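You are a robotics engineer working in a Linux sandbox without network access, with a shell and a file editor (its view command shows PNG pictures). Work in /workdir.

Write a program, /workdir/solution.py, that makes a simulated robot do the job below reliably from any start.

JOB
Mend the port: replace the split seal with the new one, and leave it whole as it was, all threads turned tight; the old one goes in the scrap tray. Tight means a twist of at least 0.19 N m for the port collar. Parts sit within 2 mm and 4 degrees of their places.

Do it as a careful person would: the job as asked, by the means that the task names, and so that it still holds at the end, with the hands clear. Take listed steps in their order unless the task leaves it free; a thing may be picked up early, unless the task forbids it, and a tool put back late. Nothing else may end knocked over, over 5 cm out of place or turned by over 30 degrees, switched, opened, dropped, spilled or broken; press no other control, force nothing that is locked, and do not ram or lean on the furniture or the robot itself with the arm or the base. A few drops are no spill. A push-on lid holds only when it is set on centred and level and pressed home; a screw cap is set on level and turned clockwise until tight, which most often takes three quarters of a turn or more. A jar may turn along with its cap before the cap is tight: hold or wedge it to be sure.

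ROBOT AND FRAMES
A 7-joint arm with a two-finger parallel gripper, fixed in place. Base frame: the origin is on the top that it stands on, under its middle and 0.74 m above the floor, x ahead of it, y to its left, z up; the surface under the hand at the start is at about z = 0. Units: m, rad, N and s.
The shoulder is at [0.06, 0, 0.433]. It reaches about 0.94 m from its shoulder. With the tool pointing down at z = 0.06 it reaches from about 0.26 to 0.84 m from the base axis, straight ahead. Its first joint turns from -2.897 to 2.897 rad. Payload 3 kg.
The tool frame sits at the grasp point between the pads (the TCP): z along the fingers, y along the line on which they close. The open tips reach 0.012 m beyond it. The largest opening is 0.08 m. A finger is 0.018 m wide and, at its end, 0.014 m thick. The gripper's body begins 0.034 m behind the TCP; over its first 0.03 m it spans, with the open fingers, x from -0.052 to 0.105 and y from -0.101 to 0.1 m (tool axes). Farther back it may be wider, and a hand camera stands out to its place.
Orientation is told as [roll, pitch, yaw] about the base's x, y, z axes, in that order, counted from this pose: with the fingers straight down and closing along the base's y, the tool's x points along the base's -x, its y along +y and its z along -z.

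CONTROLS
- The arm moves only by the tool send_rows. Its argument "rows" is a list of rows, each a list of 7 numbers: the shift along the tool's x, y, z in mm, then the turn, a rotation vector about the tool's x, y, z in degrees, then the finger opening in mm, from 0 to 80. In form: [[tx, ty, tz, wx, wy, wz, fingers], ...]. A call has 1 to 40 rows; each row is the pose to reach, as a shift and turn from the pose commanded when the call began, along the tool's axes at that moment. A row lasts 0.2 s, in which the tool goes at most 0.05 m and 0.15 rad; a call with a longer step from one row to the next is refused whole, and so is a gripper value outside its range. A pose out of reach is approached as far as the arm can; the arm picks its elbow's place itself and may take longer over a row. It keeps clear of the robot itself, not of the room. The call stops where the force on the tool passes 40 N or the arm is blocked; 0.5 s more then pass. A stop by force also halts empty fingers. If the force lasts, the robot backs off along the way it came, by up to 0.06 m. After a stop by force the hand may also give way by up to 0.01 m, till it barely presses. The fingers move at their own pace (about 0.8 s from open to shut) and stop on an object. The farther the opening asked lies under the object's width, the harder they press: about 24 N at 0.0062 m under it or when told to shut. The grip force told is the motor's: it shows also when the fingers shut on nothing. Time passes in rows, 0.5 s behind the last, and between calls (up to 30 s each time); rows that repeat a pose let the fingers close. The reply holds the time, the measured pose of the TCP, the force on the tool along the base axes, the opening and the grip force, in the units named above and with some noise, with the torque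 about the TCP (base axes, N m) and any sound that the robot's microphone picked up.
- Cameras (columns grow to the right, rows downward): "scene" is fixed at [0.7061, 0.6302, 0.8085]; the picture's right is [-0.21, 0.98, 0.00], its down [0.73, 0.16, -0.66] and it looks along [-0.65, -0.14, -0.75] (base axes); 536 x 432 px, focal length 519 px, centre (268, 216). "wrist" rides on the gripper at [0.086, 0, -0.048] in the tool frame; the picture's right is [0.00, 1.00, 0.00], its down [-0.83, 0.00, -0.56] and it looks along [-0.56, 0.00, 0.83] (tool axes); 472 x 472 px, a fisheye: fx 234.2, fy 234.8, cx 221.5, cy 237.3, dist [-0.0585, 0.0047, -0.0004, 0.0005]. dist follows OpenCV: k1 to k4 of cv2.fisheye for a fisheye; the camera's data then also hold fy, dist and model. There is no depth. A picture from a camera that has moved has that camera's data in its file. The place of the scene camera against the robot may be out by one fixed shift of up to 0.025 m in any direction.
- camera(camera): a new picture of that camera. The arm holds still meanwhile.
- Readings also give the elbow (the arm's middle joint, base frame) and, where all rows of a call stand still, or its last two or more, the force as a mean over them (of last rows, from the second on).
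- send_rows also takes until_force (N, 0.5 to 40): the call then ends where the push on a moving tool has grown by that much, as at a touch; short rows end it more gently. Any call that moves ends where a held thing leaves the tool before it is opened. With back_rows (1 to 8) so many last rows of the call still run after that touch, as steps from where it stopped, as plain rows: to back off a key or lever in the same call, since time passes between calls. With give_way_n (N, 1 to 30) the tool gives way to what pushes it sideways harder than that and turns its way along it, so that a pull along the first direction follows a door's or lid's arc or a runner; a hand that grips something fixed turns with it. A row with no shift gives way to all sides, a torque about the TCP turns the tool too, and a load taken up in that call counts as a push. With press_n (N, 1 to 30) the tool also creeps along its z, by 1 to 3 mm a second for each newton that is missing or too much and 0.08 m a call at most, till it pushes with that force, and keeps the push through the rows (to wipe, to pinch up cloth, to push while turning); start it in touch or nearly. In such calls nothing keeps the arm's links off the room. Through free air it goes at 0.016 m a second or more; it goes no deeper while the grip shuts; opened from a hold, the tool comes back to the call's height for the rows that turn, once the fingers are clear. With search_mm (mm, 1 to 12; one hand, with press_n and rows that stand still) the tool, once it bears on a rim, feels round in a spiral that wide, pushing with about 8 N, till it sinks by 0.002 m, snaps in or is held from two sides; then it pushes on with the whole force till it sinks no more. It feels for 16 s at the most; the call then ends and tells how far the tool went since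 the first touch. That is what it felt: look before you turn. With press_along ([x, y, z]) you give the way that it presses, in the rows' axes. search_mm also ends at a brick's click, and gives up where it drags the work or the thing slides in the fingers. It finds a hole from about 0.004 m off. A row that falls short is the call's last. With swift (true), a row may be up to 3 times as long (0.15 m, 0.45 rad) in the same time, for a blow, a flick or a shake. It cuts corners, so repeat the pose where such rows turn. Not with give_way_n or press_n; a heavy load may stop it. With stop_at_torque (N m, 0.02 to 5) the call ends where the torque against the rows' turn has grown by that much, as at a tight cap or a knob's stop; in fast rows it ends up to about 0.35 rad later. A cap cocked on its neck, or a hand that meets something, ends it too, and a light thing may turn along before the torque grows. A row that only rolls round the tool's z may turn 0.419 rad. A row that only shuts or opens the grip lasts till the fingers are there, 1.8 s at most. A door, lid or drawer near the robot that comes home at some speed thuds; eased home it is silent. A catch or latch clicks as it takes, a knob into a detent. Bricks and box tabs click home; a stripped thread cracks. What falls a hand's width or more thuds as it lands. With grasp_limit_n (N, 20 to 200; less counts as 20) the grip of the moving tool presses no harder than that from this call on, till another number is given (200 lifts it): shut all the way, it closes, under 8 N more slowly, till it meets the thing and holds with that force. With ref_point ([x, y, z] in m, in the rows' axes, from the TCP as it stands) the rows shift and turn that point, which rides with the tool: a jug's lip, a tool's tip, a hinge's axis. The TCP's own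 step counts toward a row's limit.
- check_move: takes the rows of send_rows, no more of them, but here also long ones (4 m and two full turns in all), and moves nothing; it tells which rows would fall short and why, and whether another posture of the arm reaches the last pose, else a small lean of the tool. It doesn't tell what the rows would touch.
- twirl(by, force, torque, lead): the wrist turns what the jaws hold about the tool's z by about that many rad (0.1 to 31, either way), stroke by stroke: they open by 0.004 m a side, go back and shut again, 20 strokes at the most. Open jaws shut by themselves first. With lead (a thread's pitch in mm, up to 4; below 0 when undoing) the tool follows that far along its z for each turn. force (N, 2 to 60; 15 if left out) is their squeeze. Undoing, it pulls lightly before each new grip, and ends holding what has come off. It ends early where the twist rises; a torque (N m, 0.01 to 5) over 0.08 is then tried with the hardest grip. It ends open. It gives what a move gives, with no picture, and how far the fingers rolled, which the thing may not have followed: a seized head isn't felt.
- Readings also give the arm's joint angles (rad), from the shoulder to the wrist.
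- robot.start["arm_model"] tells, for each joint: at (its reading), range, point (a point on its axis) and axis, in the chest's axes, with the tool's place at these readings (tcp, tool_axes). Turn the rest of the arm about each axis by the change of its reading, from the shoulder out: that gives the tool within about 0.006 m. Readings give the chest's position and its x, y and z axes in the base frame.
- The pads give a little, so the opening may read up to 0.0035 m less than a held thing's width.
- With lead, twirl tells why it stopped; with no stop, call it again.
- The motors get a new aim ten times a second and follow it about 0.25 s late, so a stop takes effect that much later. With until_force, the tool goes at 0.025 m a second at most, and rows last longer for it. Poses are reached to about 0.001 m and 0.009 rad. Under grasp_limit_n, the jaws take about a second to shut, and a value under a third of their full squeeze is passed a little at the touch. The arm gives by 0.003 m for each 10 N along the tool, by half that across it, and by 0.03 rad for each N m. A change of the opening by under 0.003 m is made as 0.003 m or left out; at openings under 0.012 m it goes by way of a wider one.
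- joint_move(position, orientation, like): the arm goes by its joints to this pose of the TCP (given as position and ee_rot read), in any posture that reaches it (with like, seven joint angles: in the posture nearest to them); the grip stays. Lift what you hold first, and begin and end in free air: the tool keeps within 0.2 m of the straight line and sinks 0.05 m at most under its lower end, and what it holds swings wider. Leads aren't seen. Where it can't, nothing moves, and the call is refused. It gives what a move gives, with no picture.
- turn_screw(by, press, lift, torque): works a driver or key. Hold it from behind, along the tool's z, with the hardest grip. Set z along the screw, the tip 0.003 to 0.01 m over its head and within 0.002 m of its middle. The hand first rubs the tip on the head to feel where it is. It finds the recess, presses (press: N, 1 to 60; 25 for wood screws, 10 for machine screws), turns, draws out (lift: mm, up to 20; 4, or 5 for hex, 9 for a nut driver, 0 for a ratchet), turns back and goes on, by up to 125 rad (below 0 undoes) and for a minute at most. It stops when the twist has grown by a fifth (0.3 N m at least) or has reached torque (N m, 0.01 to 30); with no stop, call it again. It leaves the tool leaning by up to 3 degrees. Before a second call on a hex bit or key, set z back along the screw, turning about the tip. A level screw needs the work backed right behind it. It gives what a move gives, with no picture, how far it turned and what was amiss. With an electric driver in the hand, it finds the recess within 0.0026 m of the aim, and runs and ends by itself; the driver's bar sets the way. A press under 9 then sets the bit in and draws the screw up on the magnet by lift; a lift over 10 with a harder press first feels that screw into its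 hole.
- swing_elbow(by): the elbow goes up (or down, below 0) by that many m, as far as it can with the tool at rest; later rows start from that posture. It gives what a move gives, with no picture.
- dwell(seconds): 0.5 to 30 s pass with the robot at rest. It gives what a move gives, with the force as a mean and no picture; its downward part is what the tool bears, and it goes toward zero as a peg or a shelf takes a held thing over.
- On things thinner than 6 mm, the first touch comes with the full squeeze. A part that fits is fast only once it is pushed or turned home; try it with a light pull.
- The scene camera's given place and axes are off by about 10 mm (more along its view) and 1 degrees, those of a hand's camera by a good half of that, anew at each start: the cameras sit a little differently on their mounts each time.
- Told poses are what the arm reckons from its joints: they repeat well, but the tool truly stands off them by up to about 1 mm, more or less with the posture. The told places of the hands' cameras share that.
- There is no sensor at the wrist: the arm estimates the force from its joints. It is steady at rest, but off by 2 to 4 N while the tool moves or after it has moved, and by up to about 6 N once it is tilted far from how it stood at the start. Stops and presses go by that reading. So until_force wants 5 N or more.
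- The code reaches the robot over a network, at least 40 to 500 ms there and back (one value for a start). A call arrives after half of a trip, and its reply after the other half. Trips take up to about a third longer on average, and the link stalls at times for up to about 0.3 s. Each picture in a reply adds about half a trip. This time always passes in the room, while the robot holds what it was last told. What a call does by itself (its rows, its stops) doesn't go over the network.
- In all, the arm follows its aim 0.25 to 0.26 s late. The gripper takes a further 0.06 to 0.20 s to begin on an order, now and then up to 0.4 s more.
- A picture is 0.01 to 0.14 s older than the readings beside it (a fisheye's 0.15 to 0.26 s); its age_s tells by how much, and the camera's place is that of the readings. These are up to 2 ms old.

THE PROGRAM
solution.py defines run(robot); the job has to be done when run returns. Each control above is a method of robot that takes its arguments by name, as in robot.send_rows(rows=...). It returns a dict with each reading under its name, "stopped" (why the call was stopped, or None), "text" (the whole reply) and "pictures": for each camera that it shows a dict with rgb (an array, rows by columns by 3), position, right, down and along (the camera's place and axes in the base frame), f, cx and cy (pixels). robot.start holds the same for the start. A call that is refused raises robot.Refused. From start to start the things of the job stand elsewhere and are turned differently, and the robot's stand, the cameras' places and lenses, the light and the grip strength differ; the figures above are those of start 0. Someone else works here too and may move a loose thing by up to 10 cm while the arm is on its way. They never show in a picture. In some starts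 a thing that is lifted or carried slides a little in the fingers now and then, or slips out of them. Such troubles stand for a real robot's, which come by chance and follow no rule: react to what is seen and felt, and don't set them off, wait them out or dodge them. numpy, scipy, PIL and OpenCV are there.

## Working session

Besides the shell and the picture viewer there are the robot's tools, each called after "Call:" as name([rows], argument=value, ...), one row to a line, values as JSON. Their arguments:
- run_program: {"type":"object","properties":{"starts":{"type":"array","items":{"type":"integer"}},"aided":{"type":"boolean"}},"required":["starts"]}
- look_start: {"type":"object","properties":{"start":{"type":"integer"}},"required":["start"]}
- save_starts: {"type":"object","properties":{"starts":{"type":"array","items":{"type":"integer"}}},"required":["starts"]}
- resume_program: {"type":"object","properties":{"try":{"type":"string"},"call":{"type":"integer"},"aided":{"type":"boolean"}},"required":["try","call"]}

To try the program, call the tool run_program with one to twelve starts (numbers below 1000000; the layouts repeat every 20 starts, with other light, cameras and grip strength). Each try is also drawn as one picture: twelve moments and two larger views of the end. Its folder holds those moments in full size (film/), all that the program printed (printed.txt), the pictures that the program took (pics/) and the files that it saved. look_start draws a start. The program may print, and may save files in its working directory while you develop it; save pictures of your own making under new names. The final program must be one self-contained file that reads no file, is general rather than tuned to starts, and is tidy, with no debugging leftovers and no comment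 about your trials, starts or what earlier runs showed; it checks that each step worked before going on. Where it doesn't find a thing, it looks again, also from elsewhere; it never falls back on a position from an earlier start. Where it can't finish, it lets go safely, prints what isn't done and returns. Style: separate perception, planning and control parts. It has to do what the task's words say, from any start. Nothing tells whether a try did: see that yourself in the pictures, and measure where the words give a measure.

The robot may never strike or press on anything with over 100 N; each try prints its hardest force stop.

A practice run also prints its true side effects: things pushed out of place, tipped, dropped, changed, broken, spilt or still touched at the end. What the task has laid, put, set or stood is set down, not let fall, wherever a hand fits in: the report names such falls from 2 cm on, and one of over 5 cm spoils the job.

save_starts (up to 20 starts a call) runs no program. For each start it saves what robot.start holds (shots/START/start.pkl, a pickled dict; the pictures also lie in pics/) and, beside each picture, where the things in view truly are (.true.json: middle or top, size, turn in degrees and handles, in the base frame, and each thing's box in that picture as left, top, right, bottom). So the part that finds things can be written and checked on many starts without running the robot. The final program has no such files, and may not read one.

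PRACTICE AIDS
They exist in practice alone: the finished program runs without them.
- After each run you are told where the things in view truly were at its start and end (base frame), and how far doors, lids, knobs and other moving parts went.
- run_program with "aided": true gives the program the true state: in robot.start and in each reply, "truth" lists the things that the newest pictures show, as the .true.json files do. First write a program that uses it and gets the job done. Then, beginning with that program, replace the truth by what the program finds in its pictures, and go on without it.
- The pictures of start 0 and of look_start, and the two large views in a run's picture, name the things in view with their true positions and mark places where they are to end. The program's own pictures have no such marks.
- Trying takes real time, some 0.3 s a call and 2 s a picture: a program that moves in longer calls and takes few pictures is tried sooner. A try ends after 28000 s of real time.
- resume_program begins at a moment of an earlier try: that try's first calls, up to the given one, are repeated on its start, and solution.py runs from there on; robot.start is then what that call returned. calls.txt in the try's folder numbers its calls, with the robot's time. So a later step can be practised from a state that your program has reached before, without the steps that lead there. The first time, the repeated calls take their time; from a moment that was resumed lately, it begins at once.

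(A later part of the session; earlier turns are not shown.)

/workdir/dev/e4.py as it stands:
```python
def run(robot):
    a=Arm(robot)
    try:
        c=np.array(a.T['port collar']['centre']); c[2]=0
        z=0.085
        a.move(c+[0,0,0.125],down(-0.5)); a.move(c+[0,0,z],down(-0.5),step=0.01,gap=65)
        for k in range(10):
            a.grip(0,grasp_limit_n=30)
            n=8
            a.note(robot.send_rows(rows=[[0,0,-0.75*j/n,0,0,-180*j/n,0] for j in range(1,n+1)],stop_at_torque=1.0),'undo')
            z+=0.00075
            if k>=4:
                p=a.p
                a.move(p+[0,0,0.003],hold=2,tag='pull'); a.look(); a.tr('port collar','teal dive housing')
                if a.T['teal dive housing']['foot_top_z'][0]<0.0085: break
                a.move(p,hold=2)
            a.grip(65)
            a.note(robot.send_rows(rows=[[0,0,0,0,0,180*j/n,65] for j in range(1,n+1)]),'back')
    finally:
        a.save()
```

Call:
run_program(starts=[6,8,12], aided=true)

```text
start 6: the program ran to its end; ended at 347 s after 248 calls; force stops 0; side effects: none; picture: runs/019_start6/film.png
truly, at the start (base frame, m): new seal middle [0.321, 0.263, 0.012], turned -12.0 degrees; port window middle [0.52, 0.24, 0.076], turned 0.0 degrees; silver pressure ring middle [0.52, 0.24, 0.085], turned 0.0 degrees; port collar middle [0.52, 0.24, 0.076], turned 0.0 degrees; scrap tray top [0.72, 0.215, 0.012], turned 0.0 degrees; teal dive housing middle [0.52, 0.24, 0.039], turned 0.0 degrees; housing repair board middle [0.52, 0.245, 0.008], turned 0.0 degrees; scrap tray middle [0.72, 0.215, 0.019], turned 0.0 degrees
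truly, at the end (base frame, m): port window middle [0.521, 0.24, 0.077], turned -1.0 degrees; silver pressure ring middle [0.52, 0.24, 0.085], turned -162.0 degrees; port collar middle [0.52, 0.24, 0.076], turned -177.0 degrees; split seal middle [0.72, 0.215, 0.016], turned -2.0 degrees; scrap tray top [0.72, 0.215, 0.012], turned 0.0 degrees; teal dive housing middle [0.52, 0.24, 0.039], turned 1.0 degrees; housing repair board middle [0.52, 0.245, 0.008], turned 0.0 degrees; scrap tray middle [0.72, 0.215, 0.019], turned 0.0 degrees; housing port leaflet middle [0.5, 0.517, 0.133], turned -4.0 degrees
start p=516.9 37.2 283.4 r=0.000 0.000 0.000 F=-0.2 0.0 -0.1 M=0.01 -0.02 0.01 gap=80.2 gf=0.1 
press p=520.0 240.8 87.4 r=-0.005 0.002 -0.003 F=-4.8 -1.6 14.6 M=-0.29 0.09 -0.02 gap=26.6 gf=1.1 
     T new seal [0.52, 0.241, 0.071] y-13 t1; teal dive housing [0.52, 0.24, 0.039] y0 t0
touch p=520.4 240.5 89.5 r=0.000 0.002 -0.002 F=-0.3 -0.6 2.2 M=0.05 0.00 0.10 gap=39.1 gf=18.5 stopped in row 5: the force on the tool changed by as much a
press p=520.5 240.6 88.6 r=0.000 0.000 -0.002 F=-2.7 -1.1 11.0 M=0.00 -0.12 0.16 gap=39.1 gf=18.8 
     T port window [0.521, 0.241, 0.079] y1 t1; teal dive housing [0.52, 0.24, 0.039] y0 t0
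touch p=520.9 240.1 97.4 r=0.000 0.002 -0.002 F=-0.6 -0.7 0.8 M=0.14 -0.14 -0.07 gap=38.8 gf=18.7 stopped in row 5: the force on the tool changed by as much a
press p=521.5 240.6 96.4 r=0.002 0.000 -0.002 F=-2.0 -0.7 11.0 M=0.04 -0.07 -0.09 gap=38.8 gf=18.8 
     T silver pressure ring [0.521, 0.24, 0.087] y0 t2; teal dive housing [0.52, 0.24, 0.039] y0 t0
touch p=520.0 240.4 91.0 r=-0.002 0.004 -0.002 F=0.1 0.3 0.9 M=-0.10 -0.10 0.02 gap=50.9 gf=33.1 stopped in row 18: the force on the tool changed by as much 
roll p=519.8 240.2 90.3 r=0.002 0.000 -0.003 F=-0.4 0.5 0.3 M=0.00 0.03 0.00 gap=50.9 gf=32.9 
roll p=520.5 240.5 89.9 r=0.000 0.004 -0.002 F=-1.4 0.7 1.5 M=-0.05 -0.07 -0.15 gap=50.9 gf=32.7 
roll p=520.7 240.6 88.4 r=0.000 0.001 -0.001 F=0.6 -0.7 0.4 M=0.06 0.20 0.02 gap=50.9 gf=33.4 
roll p=520.5 240.3 87.9 r=-0.002 0.002 -0.007 F=-1.2 1.3 -0.4 M=-0.04 -0.04 0.10 gap=50.9 gf=33.6 
roll p=520.3 240.2 87.4 r=0.002 0.002 0.000 F=-1.3 1.6 1.0 M=-0.11 -0.02 -0.01 gap=50.9 gf=33.3 
roll p=519.8 239.9 86.3 r=0.002 0.004 0.035 F=-1.0 0.0 1.7 M=0.00 -0.05 -0.21 gap=50.9 gf=33.1 stopped in row 16: the torque grew by the amount asked; the

start 8: the program ran to its end; ended at 350 s after 260 calls; force stops 0; side effects: none; picture: runs/019_start8/film.png
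truly, at the start (base frame, m): new seal middle [0.257, 0.21, 0.012], turned -176.0 degrees; port window middle [0.52, 0.19, 0.076], turned 0.0 degrees; silver pressure ring middle [0.52, 0.19, 0.085], turned 0.0 degrees; port collar middle [0.52, 0.19, 0.076], turned 0.0 degrees; scrap tray top [0.72, 0.165, 0.012], turned 0.0 degrees; housing port leaflet middle [0.536, 0.456, 0.133], turned 2.0 degrees; teal dive housing middle [0.52, 0.19, 0.039], turned 0.0 degrees; housing repair board middle [0.52, 0.195, 0.008], turned 0.0 degrees; scrap tray middle [0.72, 0.165, 0.019], turned 0.0 degrees
truly, at the end (base frame, m): new seal middle [0.434, 0.191, 0.012], turned -17.0 degrees; port window middle [0.613, 0.18, 0.015], turned -105.0 degrees; silver pressure ring middle [0.52, 0.19, 0.068], turned 8.0 degrees; port collar middle [0.52, 0.19, 0.07], turned 168.0 degrees; split seal middle [0.72, 0.164, 0.016], turned 5.0 degrees; scrap tray top [0.72, 0.165, 0.012], turned 0.0 degrees; teal dive housing middle [0.52, 0.19, 0.039], turned 0.0 degrees; housing repair board middle [0.52, 0.195, 0.008], turned 0.0 degrees; scrap tray middle [0.72, 0.165, 0.019], turned 0.0 degrees; housing port leaflet middle [0.536, 0.456, 0.133], turned 2.0 degrees
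start p=477.5 291.8 304.6 r=0.000 0.000 0.000 F=0.0 -0.4 0.1 M=0.05 -0.02 0.02 gap=80.0 gf=0.1 
move p=629.2 112.3 134.2 r=0.000 0.002 -0.002 F=-0.1 -1.8 1.3 M=0.21 0.13 0.10 gap=7.8 gf=0.1 heard: thud|stopped in row 4: the held thing left the tool; 
move p=519.5 206.7 114.9 r=-0.002 0.005 -0.002 F=0.4 -1.2 0.2 M=0.35 0.06 -0.12 gap=0.0 gf=4.3 stopped in row 9: the held thing left the tool; the commande
press p=519.8 192.5 87.5 r=0.009 0.000 0.002 F=-1.0 0.9 13.5 M=0.51 0.40 0.06 gap=27.0 gf=2.6 
     T new seal [0.5, 0.196, 0.066] y-169 t33; teal dive housing [0.519, 0.19, 0.039] y0 t0
touch p=519.7 190.2 91.4 r=-0.002 0.002 -0.002 F=0.3 -0.8 -0.2 M=0.10 0.14 0.05 gap=39.4 gf=19.2 stopped in row 4: the force on the tool changed by as much a
press p=520.7 189.8 85.7 r=0.000 -0.003 0.000 F=0.9 -1.8 8.9 M=0.15 0.20 0.09 gap=39.4 gf=19.2 
     T port window [0.521, 0.19, 0.081] y-94 t25; teal dive housing [0.519, 0.19, 0.039] y0 t0
touch p=518.9 190.1 90.0 r=-0.002 0.003 0.000 F=0.0 -0.4 -0.8 M=0.19 -0.03 0.05 gap=38.4 gf=17.5 stopped in row 9: the force on the tool changed by as much a
press p=521.7 191.3 85.9 r=0.003 -0.003 0.000 F=2.1 -0.1 9.9 M=0.19 0.10 0.01 gap=38.3 gf=17.3 
     T silver pressure ring [0.522, 0.191, 0.075] y10 t22; teal dive housing [0.519, 0.19, 0.039] y0 t0
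touch p=519.5 190.3 103.1 r=0.000 0.003 0.000 F=0.5 -0.7 1.3 M=0.04 0.15 -0.04 gap=51.0 gf=25.4 stopped in row 13: the force on the tool changed by as much 
roll p=520.0 187.6 102.9 r=-0.009 0.007 0.000 F=0.1 -6.3 1.9 M=0.01 0.01 0.06 gap=11.5 gf=25.0 
roll p=519.0 190.1 101.4 r=-0.002 0.007 -0.005 F=-0.1 -0.8 -0.3 M=0.16 0.07 -0.03 gap=0.0 gf=18.6 
roll p=519.1 189.5 100.6 r=0.001 0.005 -0.002 F=0.0 -0.5 -0.3 M=0.15 0.07 -0.08 gap=0.0 gf=19.4 
roll p=519.1 190.0 100.0 r=0.002 0.003 -0.005 F=0.2 -1.5 -0.2 M=0.15 0.14 -0.12 gap=0.0 gf=19.9 
roll p=519.2 190.3 99.1 r=0.004 0.005 -0.004 F=0.8 -0.1 -1.2 M=0.17 0.23 -0.07 gap=0.0 gf=19.4 
roll p=519.1 189.9 98.2 r=0.000 0.009 -0.004 F=0.8 -1.2 -0.2 M=0.14 0.04 -0.11 gap=0.0 gf=19.8 
roll p=519.0 189.9 97.7 r=-0.002 0.002 -0.004 F=-0.6 -1.2 0.8 M=-0.03 -0.04 0.02 gap=49.4 gf=24.8 
roll p=519.6 190.1 97.0 r=-0.004 0.005 -0.002 F=0.4 -1.1 0.2 M=0.07 -0.08 0.00 gap=49.4 gf=24.2 
roll p=519.1 190.0 96.3 r=0.002 0.007 -0.007 F=-3.3 -1.6 4.5 M=0.28 -0.01 -0.02 gap=49.4 gf=25.1

start 12: the program ran to its end; ended at 387 s after 252 calls; force stops 0; side effects: none; picture: runs/019_start12/film.png
truly, at the start (base frame, m): new seal middle [0.306, 0.223, 0.012], turned 78.0 degrees; port window middle [0.52, 0.19, 0.076], turned 0.0 degrees; silver pressure ring middle [0.52, 0.19, 0.085], turned 0.0 degrees; port collar middle [0.52, 0.19, 0.076], turned 0.0 degrees; scrap tray top [0.72, 0.165, 0.012], turned 0.0 degrees; housing port leaflet middle [0.576, 0.444, 0.133], turned -2.0 degrees; teal dive housing middle [0.52, 0.19, 0.039], turned 0.0 degrees; housing repair board middle [0.52, 0.195, 0.008], turned 0.0 degrees
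truly, at the end (base frame, m): port window middle [0.521, 0.19, 0.076], turned 1.0 degrees; silver pressure ring middle [0.522, 0.189, 0.085], turned 2.0 degrees; port collar middle [0.52, 0.19, 0.076], turned -174.0 degrees; split seal middle [0.721, 0.165, 0.016], turned 3.0 degrees; scrap tray top [0.72, 0.165, 0.012], turned 0.0 degrees; teal dive housing middle [0.52, 0.19, 0.039], turned 1.0 degrees; scrap tray middle [0.72, 0.165, 0.019], turned 0.0 degrees; housing repair board middle [0.52, 0.195, 0.008], turned 0.0 degrees; housing port leaflet middle [0.576, 0.444, 0.133], turned -2.0 degrees
start p=326.4 340.4 361.6 r=0.000 0.000 -0.002 F=0.0 0.0 -0.1 M=0.00 0.00 0.00 gap=80.0 gf=0.0 
press p=520.3 190.2 83.9 r=0.000 0.002 0.000 F=-4.2 -2.9 14.0 M=0.12 0.25 0.11 gap=26.4 gf=0.8 
     T new seal [0.52, 0.19, 0.068] y79 t0; teal dive housing [0.52, 0.19, 0.039] y0 t0
touch p=520.4 190.0 86.3 r=0.000 0.000 0.000 F=0.4 -2.1 0.7 M=0.25 0.18 0.13 gap=39.3 gf=18.7 stopped in row 6: the force on the tool changed by as much a
press p=520.7 190.1 85.8 r=0.000 -0.002 0.000 F=-3.2 -3.3 10.7 M=0.23 0.25 0.10 gap=39.3 gf=19.3 
     T port window [0.52, 0.19, 0.077] y0 t0; teal dive housing [0.52, 0.19, 0.039] y0 t0
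touch p=520.7 189.9 94.8 r=0.000 0.000 0.000 F=1.0 -0.2 0.0 M=0.09 0.16 0.00 gap=38.8 gf=18.8 stopped in row 6: the force on the tool changed by as much a
press p=521.0 190.0 94.7 r=0.000 -0.002 0.000 F=-3.3 -2.0 11.4 M=0.06 0.17 -0.01 gap=38.8 gf=18.8 
     T silver pressure ring [0.521, 0.19, 0.085] y0 t0; teal dive housing [0.52, 0.19, 0.039] y0 t0
touch p=519.6 190.3 89.9 r=0.000 0.000 0.000 F=0.2 -0.5 1.3 M=0.08 0.26 0.23 gap=50.9 gf=27.6 stopped in row 18: the force on the tool changed by as much 
roll p=519.4 190.2 89.1 r=0.002 0.002 -0.004 F=-2.5 0.2 0.2 M=0.17 0.17 0.07 gap=50.9 gf=26.9 
roll p=520.1 190.0 88.4 r=0.000 -0.002 -0.002 F=1.8 -1.9 1.4 M=0.13 0.30 0.10 gap=50.9 gf=26.8 
roll p=519.7 189.9 87.2 r=0.002 -0.001 0.000 F=0.8 -0.8 -0.7 M=0.31 0.32 0.12 gap=50.9 gf=27.4 
roll p=520.1 189.7 86.7 r=0.000 0.002 -0.002 F=0.3 0.6 -1.0 M=0.01 0.31 0.14 gap=50.9 gf=27.0 
roll p=520.2 189.9 85.7 r=0.005 0.000 0.005 F=-0.7 -1.0 -2.0 M=0.20 0.20 0.04 gap=50.9 gf=27.8 
roll p=519.8 189.9 85.2 r=0.004 0.002 0.005 F=0.4 -0.7 -0.5 M=0.20 0.16 0.48 gap=50.9 gf=27.7 
roll p=520.0 190.3 86.7 r=0.000 -0.003 3.052 F=1.3 -1.4 -0.5 M=0.16 0.40 -0.09 gap=50.0 gf=23.9 stopped in row 2: the torque grew by the amount asked; the c
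```

```bash
cd /workdir
python3 - <<'E'
import pickle,numpy as np
L=pickle.load(open('runs/019_start8/log.pkl','rb'))
k=-1;p=None
for i,(t,r) in enumerate(L):
    if 'position' in r:
        p=r
        if r['stopped'] and 'left' in r['stopped']: print('   ',i,t,r['time_s'],r['position'],r['stopped'][:200],L[i-1][1].get('position'))
    if r.get('pictures'):
        k+=1
        if ':' in t and t.split(':')[0] in('held','grip','near') :
            N=t.split(':')[1]; T=[x for x in r['truth'] if x['name']==N and 'centre' in x]
            if T and k<62: print(k,t,p['time_s'],np.round(1000*(np.array(T[0]['centre'])-p['position']),0),T[0]['tilt'],p['finger_gap'],p['grip_force'])
E
```

```text
13 held:port collar 84.5 [  0.   0. -11.] 0 0.051 25.1
14 held:port collar 87.5 [  1.   0. -10.] 0 0.051 25.3
15 near:port collar 92.6 [  1.  -0. -39.] 0 0.065 0.0
19 grip:silver pressure ring 101.5 [ 0. -0. -9.] 0 0.0389 18.4
20 held:silver pressure ring 103.5 [ 0. -0. -9.] 0 0.0389 18.7
21 held:silver pressure ring 106.7 [  0.  -0. -10.] 0 0.0386 18.3
22 near:silver pressure ring 113.7 [  0.  -0. -53.] 0 0.0547 0.1
26 grip:port window 122.7 [ 0. -0. -8.] 0 0.0394 19.0
27 held:port window 124.8 [ 0. -0. -8.] 0 0.0394 18.9
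    96 move 126.5 [0.6292, 0.1123, 0.1342] stopped in row 4: the held thing left the tool; the commanded pose is now the measured one None
28 held:port window 128.0 [-44. 111. -34.] 0 0.0 0.0
29 near:port window 135.4 [-44. 111. -50.] 0 0.0548 0.2
33 grip:split seal 146.1 [  0. -17. -13.] 0 0.0048 24.7
34 held:split seal 148.5 [  1. -17. -13.] 0 0.0048 25.0
35 held:split seal 151.8 [  0. -16. -13.] 0 0.0048 24.9
36 near:split seal 159.1 [  0. -17. -44.] 0 0.0138 0.0
41 near:new seal 175.4 [  0. -17. -44.] 0 0.0138 0.0
42 grip:new seal 178.0 [  0. -17. -13.] 0 0.005 22.3
43 held:new seal 180.1 [  0. -16. -13.] 0 0.005 22.5
    142 move 182.2 [0.5195, 0.2067, 0.1149] stopped in row 9: the held thing left the tool; the commanded pose is now the measured one None
44 held:new seal 182.2 [-16. -11. -49.] 34 0.0 4.3
45 held:new seal 183.4 [-17. -10. -23.] 26 0.0 4.4
50 near:port window 203.5 [  0.   0. -50.] 0 0.055 0.1
51 grip:port window 206.5 [ 0.  1. -5.] 0 0.0394 18.6
52 held:port window 208.8 [ 1.  0. -5.] 0 0.0394 18.8
53 held:port window 210.0 [ 0.  0. -5.] 0 0.0394 19.0
54 held:port window 211.7 [-0.  0. -5.] 0 0.0394 18.7
55 held:port window 213.1 [-0. -0. -6.] 0 0.0394 18.8
58 near:silver pressure ring 225.0 [  1.   0. -54.] 0 0.0553 0.2
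59 grip:silver pressure ring 228.0 [  0.  -0. -11.] 0 0.0385 17.8
60 held:silver pressure ring 230.3 [  0.   0. -10.] 0 0.0385 18.1
61 held:silver pressure ring 232.7 [ -0.   0. -10.] 0 0.0385 17.9
```

```bash
cd /workdir; cat > dev/geo.py <<'E'
import numpy as np, cv2, pickle, glob
from scipy.spatial.transform import Rotation as Rot
def load(run):
    L=pickle.load(open(glob.glob(f'/workdir/runs/{run}*')[0]+'/log.pkl','rb')); out=[]; last=None
    for t,r in L:
        if 'position' in r: last=r
        if 'wrist' in r.get('pictures',{}):
            out.append(dict(tag=t,pic=r['pictures']['wrist'],read=last,truth={x['name']:x for x in r.get('truth',[]) if 'centre' in x}))
    return out
def proj(pic,P,m=np.zeros(6)):
    R=np.array([pic['right'],pic['down'],pic['along']]).T
    c=pic['position']+R@m[:3]; R=R@Rot.from_rotvec(m[3:]).as_matrix()
    q=(P-c)@R; r=np.hypot(q[...,0],q[...,1])+1e-12; th=np.arctan2(r,q[...,2]); k=pic['dist']; t2=th*th
    d=th*(1+t2*(k[0]+t2*(k[1]+t2*(k[2]+t2*k[3]))))/r
    return np.stack([pic['f']*d*q[...,0]+pic['cx'],pic['fy']*d*q[...,1]+pic['cy']],-1)
def ortho(pic,c,half,res,m=np.zeros(6)):
    g=np.arange(-half,half,res); X,Y=np.meshgrid(c[0]+g,c[1]-g)
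    uv=proj(pic,np.stack([X,Y,np.full_like(X,c[2])],-1),m).astype(np.float32)
    return cv2.remap(pic['rgb'],uv[...,0],uv[...,1],cv2.INTER_CUBIC)
E
cat > dev/t1.py <<'E'
from geo import *
rows=[]
for run in ('019_start6','019_start12'):
    D=load(run); seen=set(); ims=[]
    for d in D:
        t=d['tag']
        if t in seen or not(t.startswith('over') or t.startswith('stack') or t=='cal'): continue
        if t=='cal' and d['read']['position'][2]>0.14: continue
        seen.add(t)
        N=t.split(':')[-1]; N={'cal':'port collar','spigot':'teal dive housing'}.get(N,N)
        if N not in d['truth']: print(t); continue
        c=np.array(d['truth'][N]['centre']); c[2]=d['truth'][N]['foot_top_z'][1]
        if t=='stack:new seal': continue
        im=ortho(d['pic'],c,0.04,0.00025)[:,:,::-1]; im=(255*(im/255)**0.75).astype(np.uint8)
        cv2.putText(im,t,(3,14),0,0.5,(0,255,255),1); ims.append(im)
    print(len(ims)); rows+= [np.hstack(ims[:5]),np.hstack(ims[5:10])]
cv2.imwrite('v.png',np.vstack(rows))
E
cd dev; python3 t1.py
```

```text
10
10
```

View /workdir/dev/v.png

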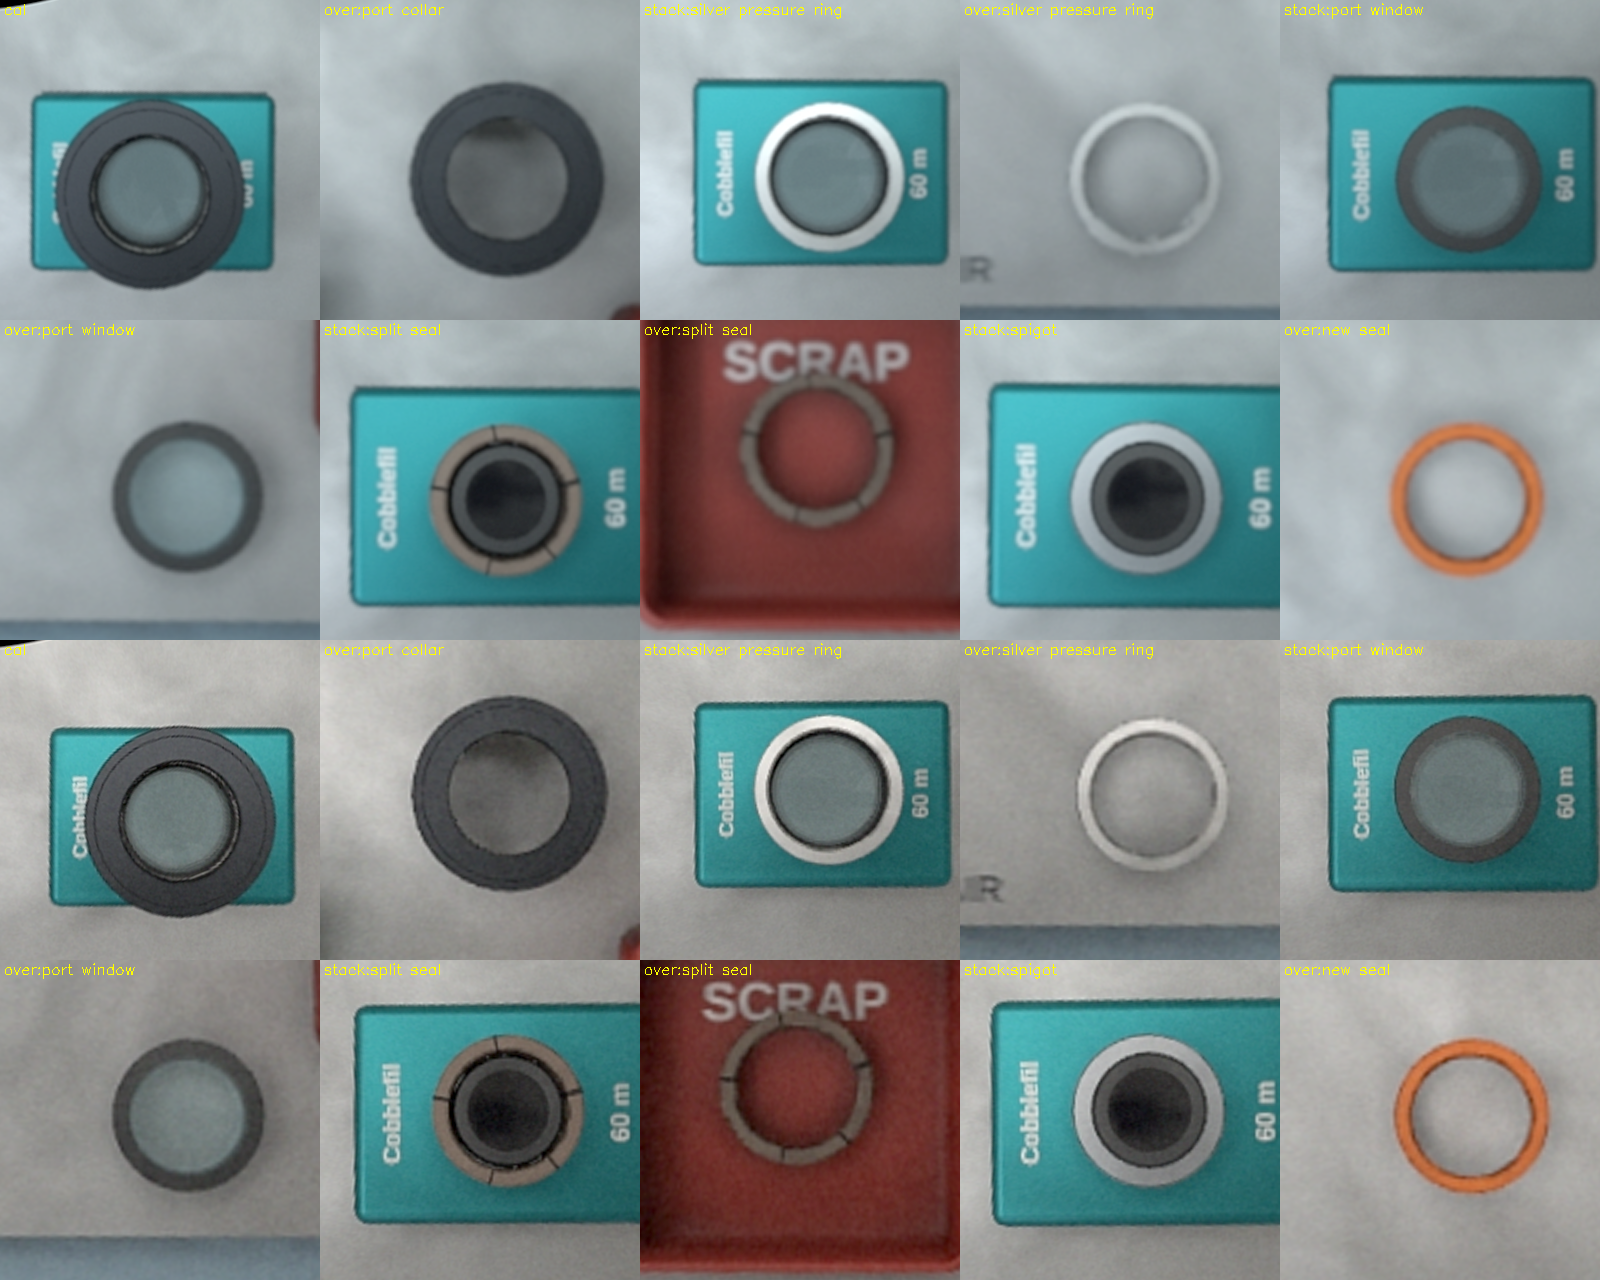

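```bash
cd /workdir; ls; ls dev runs; cat dev/base.py; cat dev/e17.py; cat dev/geo.py; cat dev/show.py
```

```text
dev
pics
runs
shots
solution.py
start0
dev:
base.py
e1.py
e10.py
e11.py
e12.py
e13.py
e14.py
e15.py
e16.py
e17.py
e2.py
e3.py
e4.py
e5.py
e6.py
e7.py
e8.py
e9.py
geo.py
m_scene0.png
m_scene1.png
m_wrist0.png
m_wrist1.png
mont.py
show.py
t1.py
v.png
z.png

runs:
002_start4
003_start4
004_start4
005_start4
006_start4
007_start4
008_start4
009_start4
010_start4
011_start4
012_start4
013_start4
014_start4
015_start4
016_start4
017_start4
018_start4
019_start12
019_start6
019_start8
import numpy as np, pickle, os, time
from scipy.spatial.transform import Rotation as Rot
R0=np.diag([-1.,1.,-1.]); Z=np.array([0,0,1.])
def rot_of(rpy): return Rot.from_euler('xyz',rpy).as_matrix()@R0
def down(yaw): return rot_of([0,0,yaw])
class Arm:
    def __init__(s,robot):
        s.r=robot; s.last=robot.start; s.log=[]
        s.gap=round(robot.start.get('finger_gap',0.08)*1000)
        s.T={}
        s.note(robot.start,'start'); s.sync()
    def sync(s): s.ap,s.aR=s.p,s.R
    def note(s,r,tag=''):
        if 'position' in r: s.last=r
        for t in r.get('truth',[]):
            if 'centre' in t: s.T[t['name']]=t
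        s.log.append((tag,r))
        if 'position' not in r:
            print(tag,'pic',len([1 for t,x in s.log if x.get('pictures')])-1); return r
        if tag=='move' and not r['stopped']: return r
        f=lambda v,k,n:' '.join('%.*f'%(n,x*k) for x in v)
        ex=[l for l in r['text'].split('\n') if l.split(':')[0] not in ('time_s','position','ee_rot','contact_force','moment','finger_gap','grip_force','joint angles','elbow','chest position','chest axes',"joints allow a turn about the tool's z of",'mean force')]
        print('%s p=%s r=%s F=%s M=%s gap=%.1f gf=%.1f %s'%(tag,f(r['position'],1000,1),f(r['ee_rot'],1,3),f(r.get('mean force',r['contact_force']),1,1),f(r['moment'],1,2),1000*r['finger_gap'],r['grip_force'],'|'.join(ex)[:s.verb]))
        return r
    verb=60; free=False
    @property
    def p(s): return np.array(s.last['position'])
    @property
    def R(s): return rot_of(s.last['ee_rot'])
    def move(s,p,R=None,gap=None,step=0.04,astep=0.14,hold=0,tag='move',**kw):
        if gap is not None: s.gap=gap
        if s.free and np.linalg.norm(s.p-s.ap)>0.0012: s.ap=s.p
        s.free=not kw
        Rc=s.aR; p=np.array(p,float)
        d=Rc.T@(p-s.ap)
        w=np.zeros(3) if R is None else Rot.from_matrix(Rc.T@R).as_rotvec()
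        n=int(max(1,np.ceil(np.linalg.norm(d)/step),np.ceil(np.linalg.norm(w)/astep)))
        rows=[[*(d*1000*k/n),*(np.degrees(w)*k/n),s.gap] for k in range(1,n+1)]
        rows+=[rows[-1]]*hold
        r=s.note(s.r.send_rows(rows=[[float(x) for x in r] for r in rows],**kw),tag)
        if R is not None: s.aR=R
        if r['stopped'] or 'press_n' in kw:
            u=(p-s.ap); u=u/np.linalg.norm(u) if np.linalg.norm(u)>1e-6 else Z
            s.ap=s.ap+u*np.dot(s.p-s.ap,u)
        else: s.ap=p
        return r
    def roll(s,ang,dz=0,step=0.4,tag='roll',**kw):
        n=int(np.ceil(abs(ang)/step))
        r=s.note(s.r.send_rows(rows=[[0,0,-dz*1000*j/n,0,0,-np.degrees(ang)*j/n,s.gap] for j in range(1,n+1)],**kw),tag)
        if r['stopped'] or 'press_n' in kw: s.ap[2]=s.p[2]; s.aR=down(s.last['ee_rot'][2])
        else: s.ap=s.ap+dz*Z; s.aR=Rot.from_rotvec(Z*ang).as_matrix()@s.aR
        return r
    def grip(s,gap,n=1,**kw):
        s.gap=gap
        return s.note(s.r.send_rows(rows=[[0,0,0,0,0,0,gap]]*n,**kw),'grip')
    def look(s,cam='wrist',tag='look'):
        return s.note(s.r.camera(camera=cam),tag)
    def tr(s,*names):
        print('     T','; '.join('%s %s y%d t%d'%(n,t['centre'],t['yaw'],t['tilt']) for n in names for t in [s.T.get(n)] if t))
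    def save(s,name='log.pkl'):
        pickle.dump(s.log,open(name,'wb'))
import io,contextlib
def q(f,*x,**k):
    with contextlib.redirect_stdout(io.StringIO()): return f(*x,**k)
def run(robot):
    a=Arm(robot); H='teal dive housing'; XY=np.array([1,1,0.])
    def look(tag): q(a.look,tag=tag)
    def at(N): return np.array(a.T[N]['centre'])*XY
    def ex(y): return np.array([np.cos(y),np.sin(y),0])
    def over(p,z,y,tag): a.move(p*XY+0.086*ex(y)+z*Z,down(y),hold=2); look(tag)
    def go(p,z,tag=None,**k):
        a.move(p*XY+z*Z,hold=2 if tag else 0,**k)
        if tag: look(tag)
    try:
        c=at(H)
        a.move(a.p*XY+0.36*Z,down(0)); over(c,0.36,0,'survey'); look2=q(a.look,'scene','scene')
        over(c,0.22,0,'cal')
        for y in (-1.2,0,1.57,3.14):
            over(c,0.135,y,'cal'); go(c,0.125,'cal')
        a.move(c+0.125*Z,down(1.57)); a.move(c+0.125*Z,down(0),gap=65); go(c,0.085,'pre:port collar',step=0.01)
        for k in range(7):
            q(a.grip,0,grasp_limit_n=30); q(a.roll,np.pi,dz=0.00075); q(a.grip,65); q(a.roll,-np.pi)
        q(a.grip,0); spots={'port collar':c+[0.12,0.06,0],'silver pressure ring':c+[-0.14,-0.085,0],'port window':c+[0.12,-0.085,0]}
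        if np.linalg.norm(at('new seal')-spots['silver pressure ring'])<0.08: spots['silver pressure ring']=c+[-0.14,0.05,0]
        zt={'port collar':0.09,'silver pressure ring':0.0943,'port window':0.0855}; zg={}
        for N in spots:
            if N!='port collar':
                over(c,0.135,0,'stack:'+N); a.gap=55; go(c,0.125,'stack:'+N); go(c,zt[N],step=0.01); q(a.grip,0,grasp_limit_n=20); look('grip:'+N)
            go(c,0.135,'held:'+N,step=0.01); s=spots[N]; a.move(s+0.135*Z,down(0)); go(s,0.05,'held:'+N)
            q(a.move,s+0.015*Z,step=0.002,until_force=5); zg[N]=a.p[2]; q(a.grip,65 if N=='port collar' else 55); go(s,0.065,'near:'+N,step=0.01); go(s,0.135); over(s,0.135,0,'over:'+N)
        N='split seal'; Y=np.array([0,0.017,0])
        over(c,0.135,0,'stack:'+N); a.gap=14; go(c+Y,0.11,'stack:'+N); go(c+Y,0.087); q(a.move,c+Y+0.078*Z,step=0.001,until_force=5); q(a.grip,0,n=2); look('grip:'+N)
        go(c+Y,0.115,'held:'+N,step=0.005); t=at('scrap tray'); go(t+Y,0.115); go(t+Y,0.045,'held:'+N); q(a.move,t+Y+0.02*Z,step=0.001,until_force=5); q(a.grip,14); go(t+Y,0.06,'near:'+N,step=0.01); go(t,0.135); over(t,0.135,np.pi/2,'over:'+N); a.move(t+0.135*Z,down(0))
        over(c,0.135,0,'stack:spigot'); go(c,0.11,'stack:spigot'); go(c,0.135)
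        N='new seal'; over(at(N),0.135,0,'over:'+N); n=at(N); go(n+Y,0.135); go(n+Y,0.055,'near:'+N); go(n+Y,0.025,step=0.01); q(a.grip,0,n=2); look('grip:'+N); go(n+Y,0.115,'held:'+N,step=0.02)
        c=at(H); go(c+Y,0.115,'held:'+N); go(c+Y,0.09,'held:'+N); q(a.move,c+Y+0.078*Z,step=0.001,until_force=5); q(a.grip,14); go(c+Y,0.11,'stack:'+N,step=0.01); a.gap=26; go(c,0.1)
        q(a.move,c+0.078*Z,step=0.001,until_force=6); a.move(a.ap,hold=10,press_n=15,tag='press'); go(c,0.11); go(c,0.112,'stack:'+N); over(c,0.135,0,'stack:'+N); a.tr(N,H)
        for N in ('port window','silver pressure ring','port collar'):
            a.gap=65 if N=='port collar' else 55
            over(spots[N],0.135,0,'over:'+N); s=at(N); go(s,0.135); go(s,0.065,'near:'+N); go(s,zg[N]+0.0005,step=0.01); q(a.grip,0,grasp_limit_n=30 if N=='port collar' else 20); look('grip:'+N)
            go(s,0.135,'held:'+N,step=0.02); over(c,0.135,0,'held:'+N); c=at(H); go(c,0.135,'held:'+N); go(c,zt[N]+(0.033 if N=='port collar' else 0.008),'held:'+N)
            a.move(c+(zt[N]-0.01)*Z,step=0.002,until_force=5,tag='touch')
            if N=='port collar': break
            a.move(a.ap,hold=8,press_n=12,tag='press'); q(a.grip,55); go(c,0.12,step=0.01); go(c,0.125,'stack:'+N); a.tr(N,H)
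        for k in range(9):
            q(a.grip,62); q(a.roll,np.pi); q(a.grip,0)
            r=a.roll(-np.pi,dz=-0.00075,step=0.2,stop_at_torque=0.35)
            if r['stopped']: break
        q(a.grip,65); go(c,0.125,'done',step=0.01); go(c,0.2); over(c,0.3,0,'done')
    finally:
        a.save()
import numpy as np, cv2, pickle, glob
from scipy.spatial.transform import Rotation as Rot
def load(run):
    L=pickle.load(open(glob.glob(f'/workdir/runs/{run}*')[0]+'/log.pkl','rb')); out=[]; last=None
    for t,r in L:
        if 'position' in r: last=r
        if 'wrist' in r.get('pictures',{}):
            out.append(dict(tag=t,pic=r['pictures']['wrist'],read=last,truth={x['name']:x for x in r.get('truth',[]) if 'centre' in x}))
    return out
def proj(pic,P,m=np.zeros(6)):
    R=np.array([pic['right'],pic['down'],pic['along']]).T
    c=pic['position']+R@m[:3]; R=R@Rot.from_rotvec(m[3:]).as_matrix()
    q=(P-c)@R; r=np.hypot(q[...,0],q[...,1])+1e-12; th=np.arctan2(r,q[...,2]); k=pic['dist']; t2=th*th
    d=th*(1+t2*(k[0]+t2*(k[1]+t2*(k[2]+t2*k[3]))))/r
    return np.stack([pic['f']*d*q[...,0]+pic['cx'],pic['fy']*d*q[...,1]+pic['cy']],-1)
def ortho(pic,c,half,res,m=np.zeros(6)):
    g=np.arange(-half,half,res); X,Y=np.meshgrid(c[0]+g,c[1]-g)
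    uv=proj(pic,np.stack([X,Y,np.full_like(X,c[2])],-1),m).astype(np.float32)
    return cv2.remap(pic['rgb'],uv[...,0],uv[...,1],cv2.INTER_CUBIC)
import sys, cv2, numpy as np, glob, pickle
# usage: show.py run idx,idx,... [scale] [crop x0,y0,x1,y1 | -] [cols] [gamma]
run=sys.argv[1]; idx=sys.argv[2].split(','); sc=float(sys.argv[3]) if len(sys.argv)>3 else 1
crop=[int(v) for v in sys.argv[4].split(',')] if len(sys.argv)>4 and sys.argv[4]!='-' else None
cols=int(sys.argv[5]) if len(sys.argv)>5 else 3
gam=float(sys.argv[6]) if len(sys.argv)>6 else 1
d=glob.glob(f'runs/{run}*')[0]
L=pickle.load(open(d+'/log.pkl','rb'))
P=[r['pictures'] for t,r in L if r.get('pictures')]
ims=[]
for i in idx:
    p=P[int(i)]; im=(p.get('wrist') or p['scene'])['rgb'][:,:,::-1].copy()
    if im.shape[:2]!=(472,472):
        im=cv2.resize(im,(472,380)); im=np.vstack([im,np.zeros((92,472,3),np.uint8)])
    if crop: im=im[crop[1]:crop[3],crop[0]:crop[2]]
    im=cv2.resize(im,None,fx=sc,fy=sc,interpolation=cv2.INTER_CUBIC if sc>1 else cv2.INTER_AREA)
    im=(255*(im/255)**gam).astype(np.uint8)
    cv2.putText(im,str(i),(5,20),0,0.7,(0,255,255),2)
    ims.append(im)
while len(ims)%cols and len(ims)>cols: ims.append(np.zeros_like(ims[0]))
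cv2.imwrite('dev/v.png',np.vstack([np.hstack(ims[r:r+cols]) for r in range(0,len(ims),cols)]))
```

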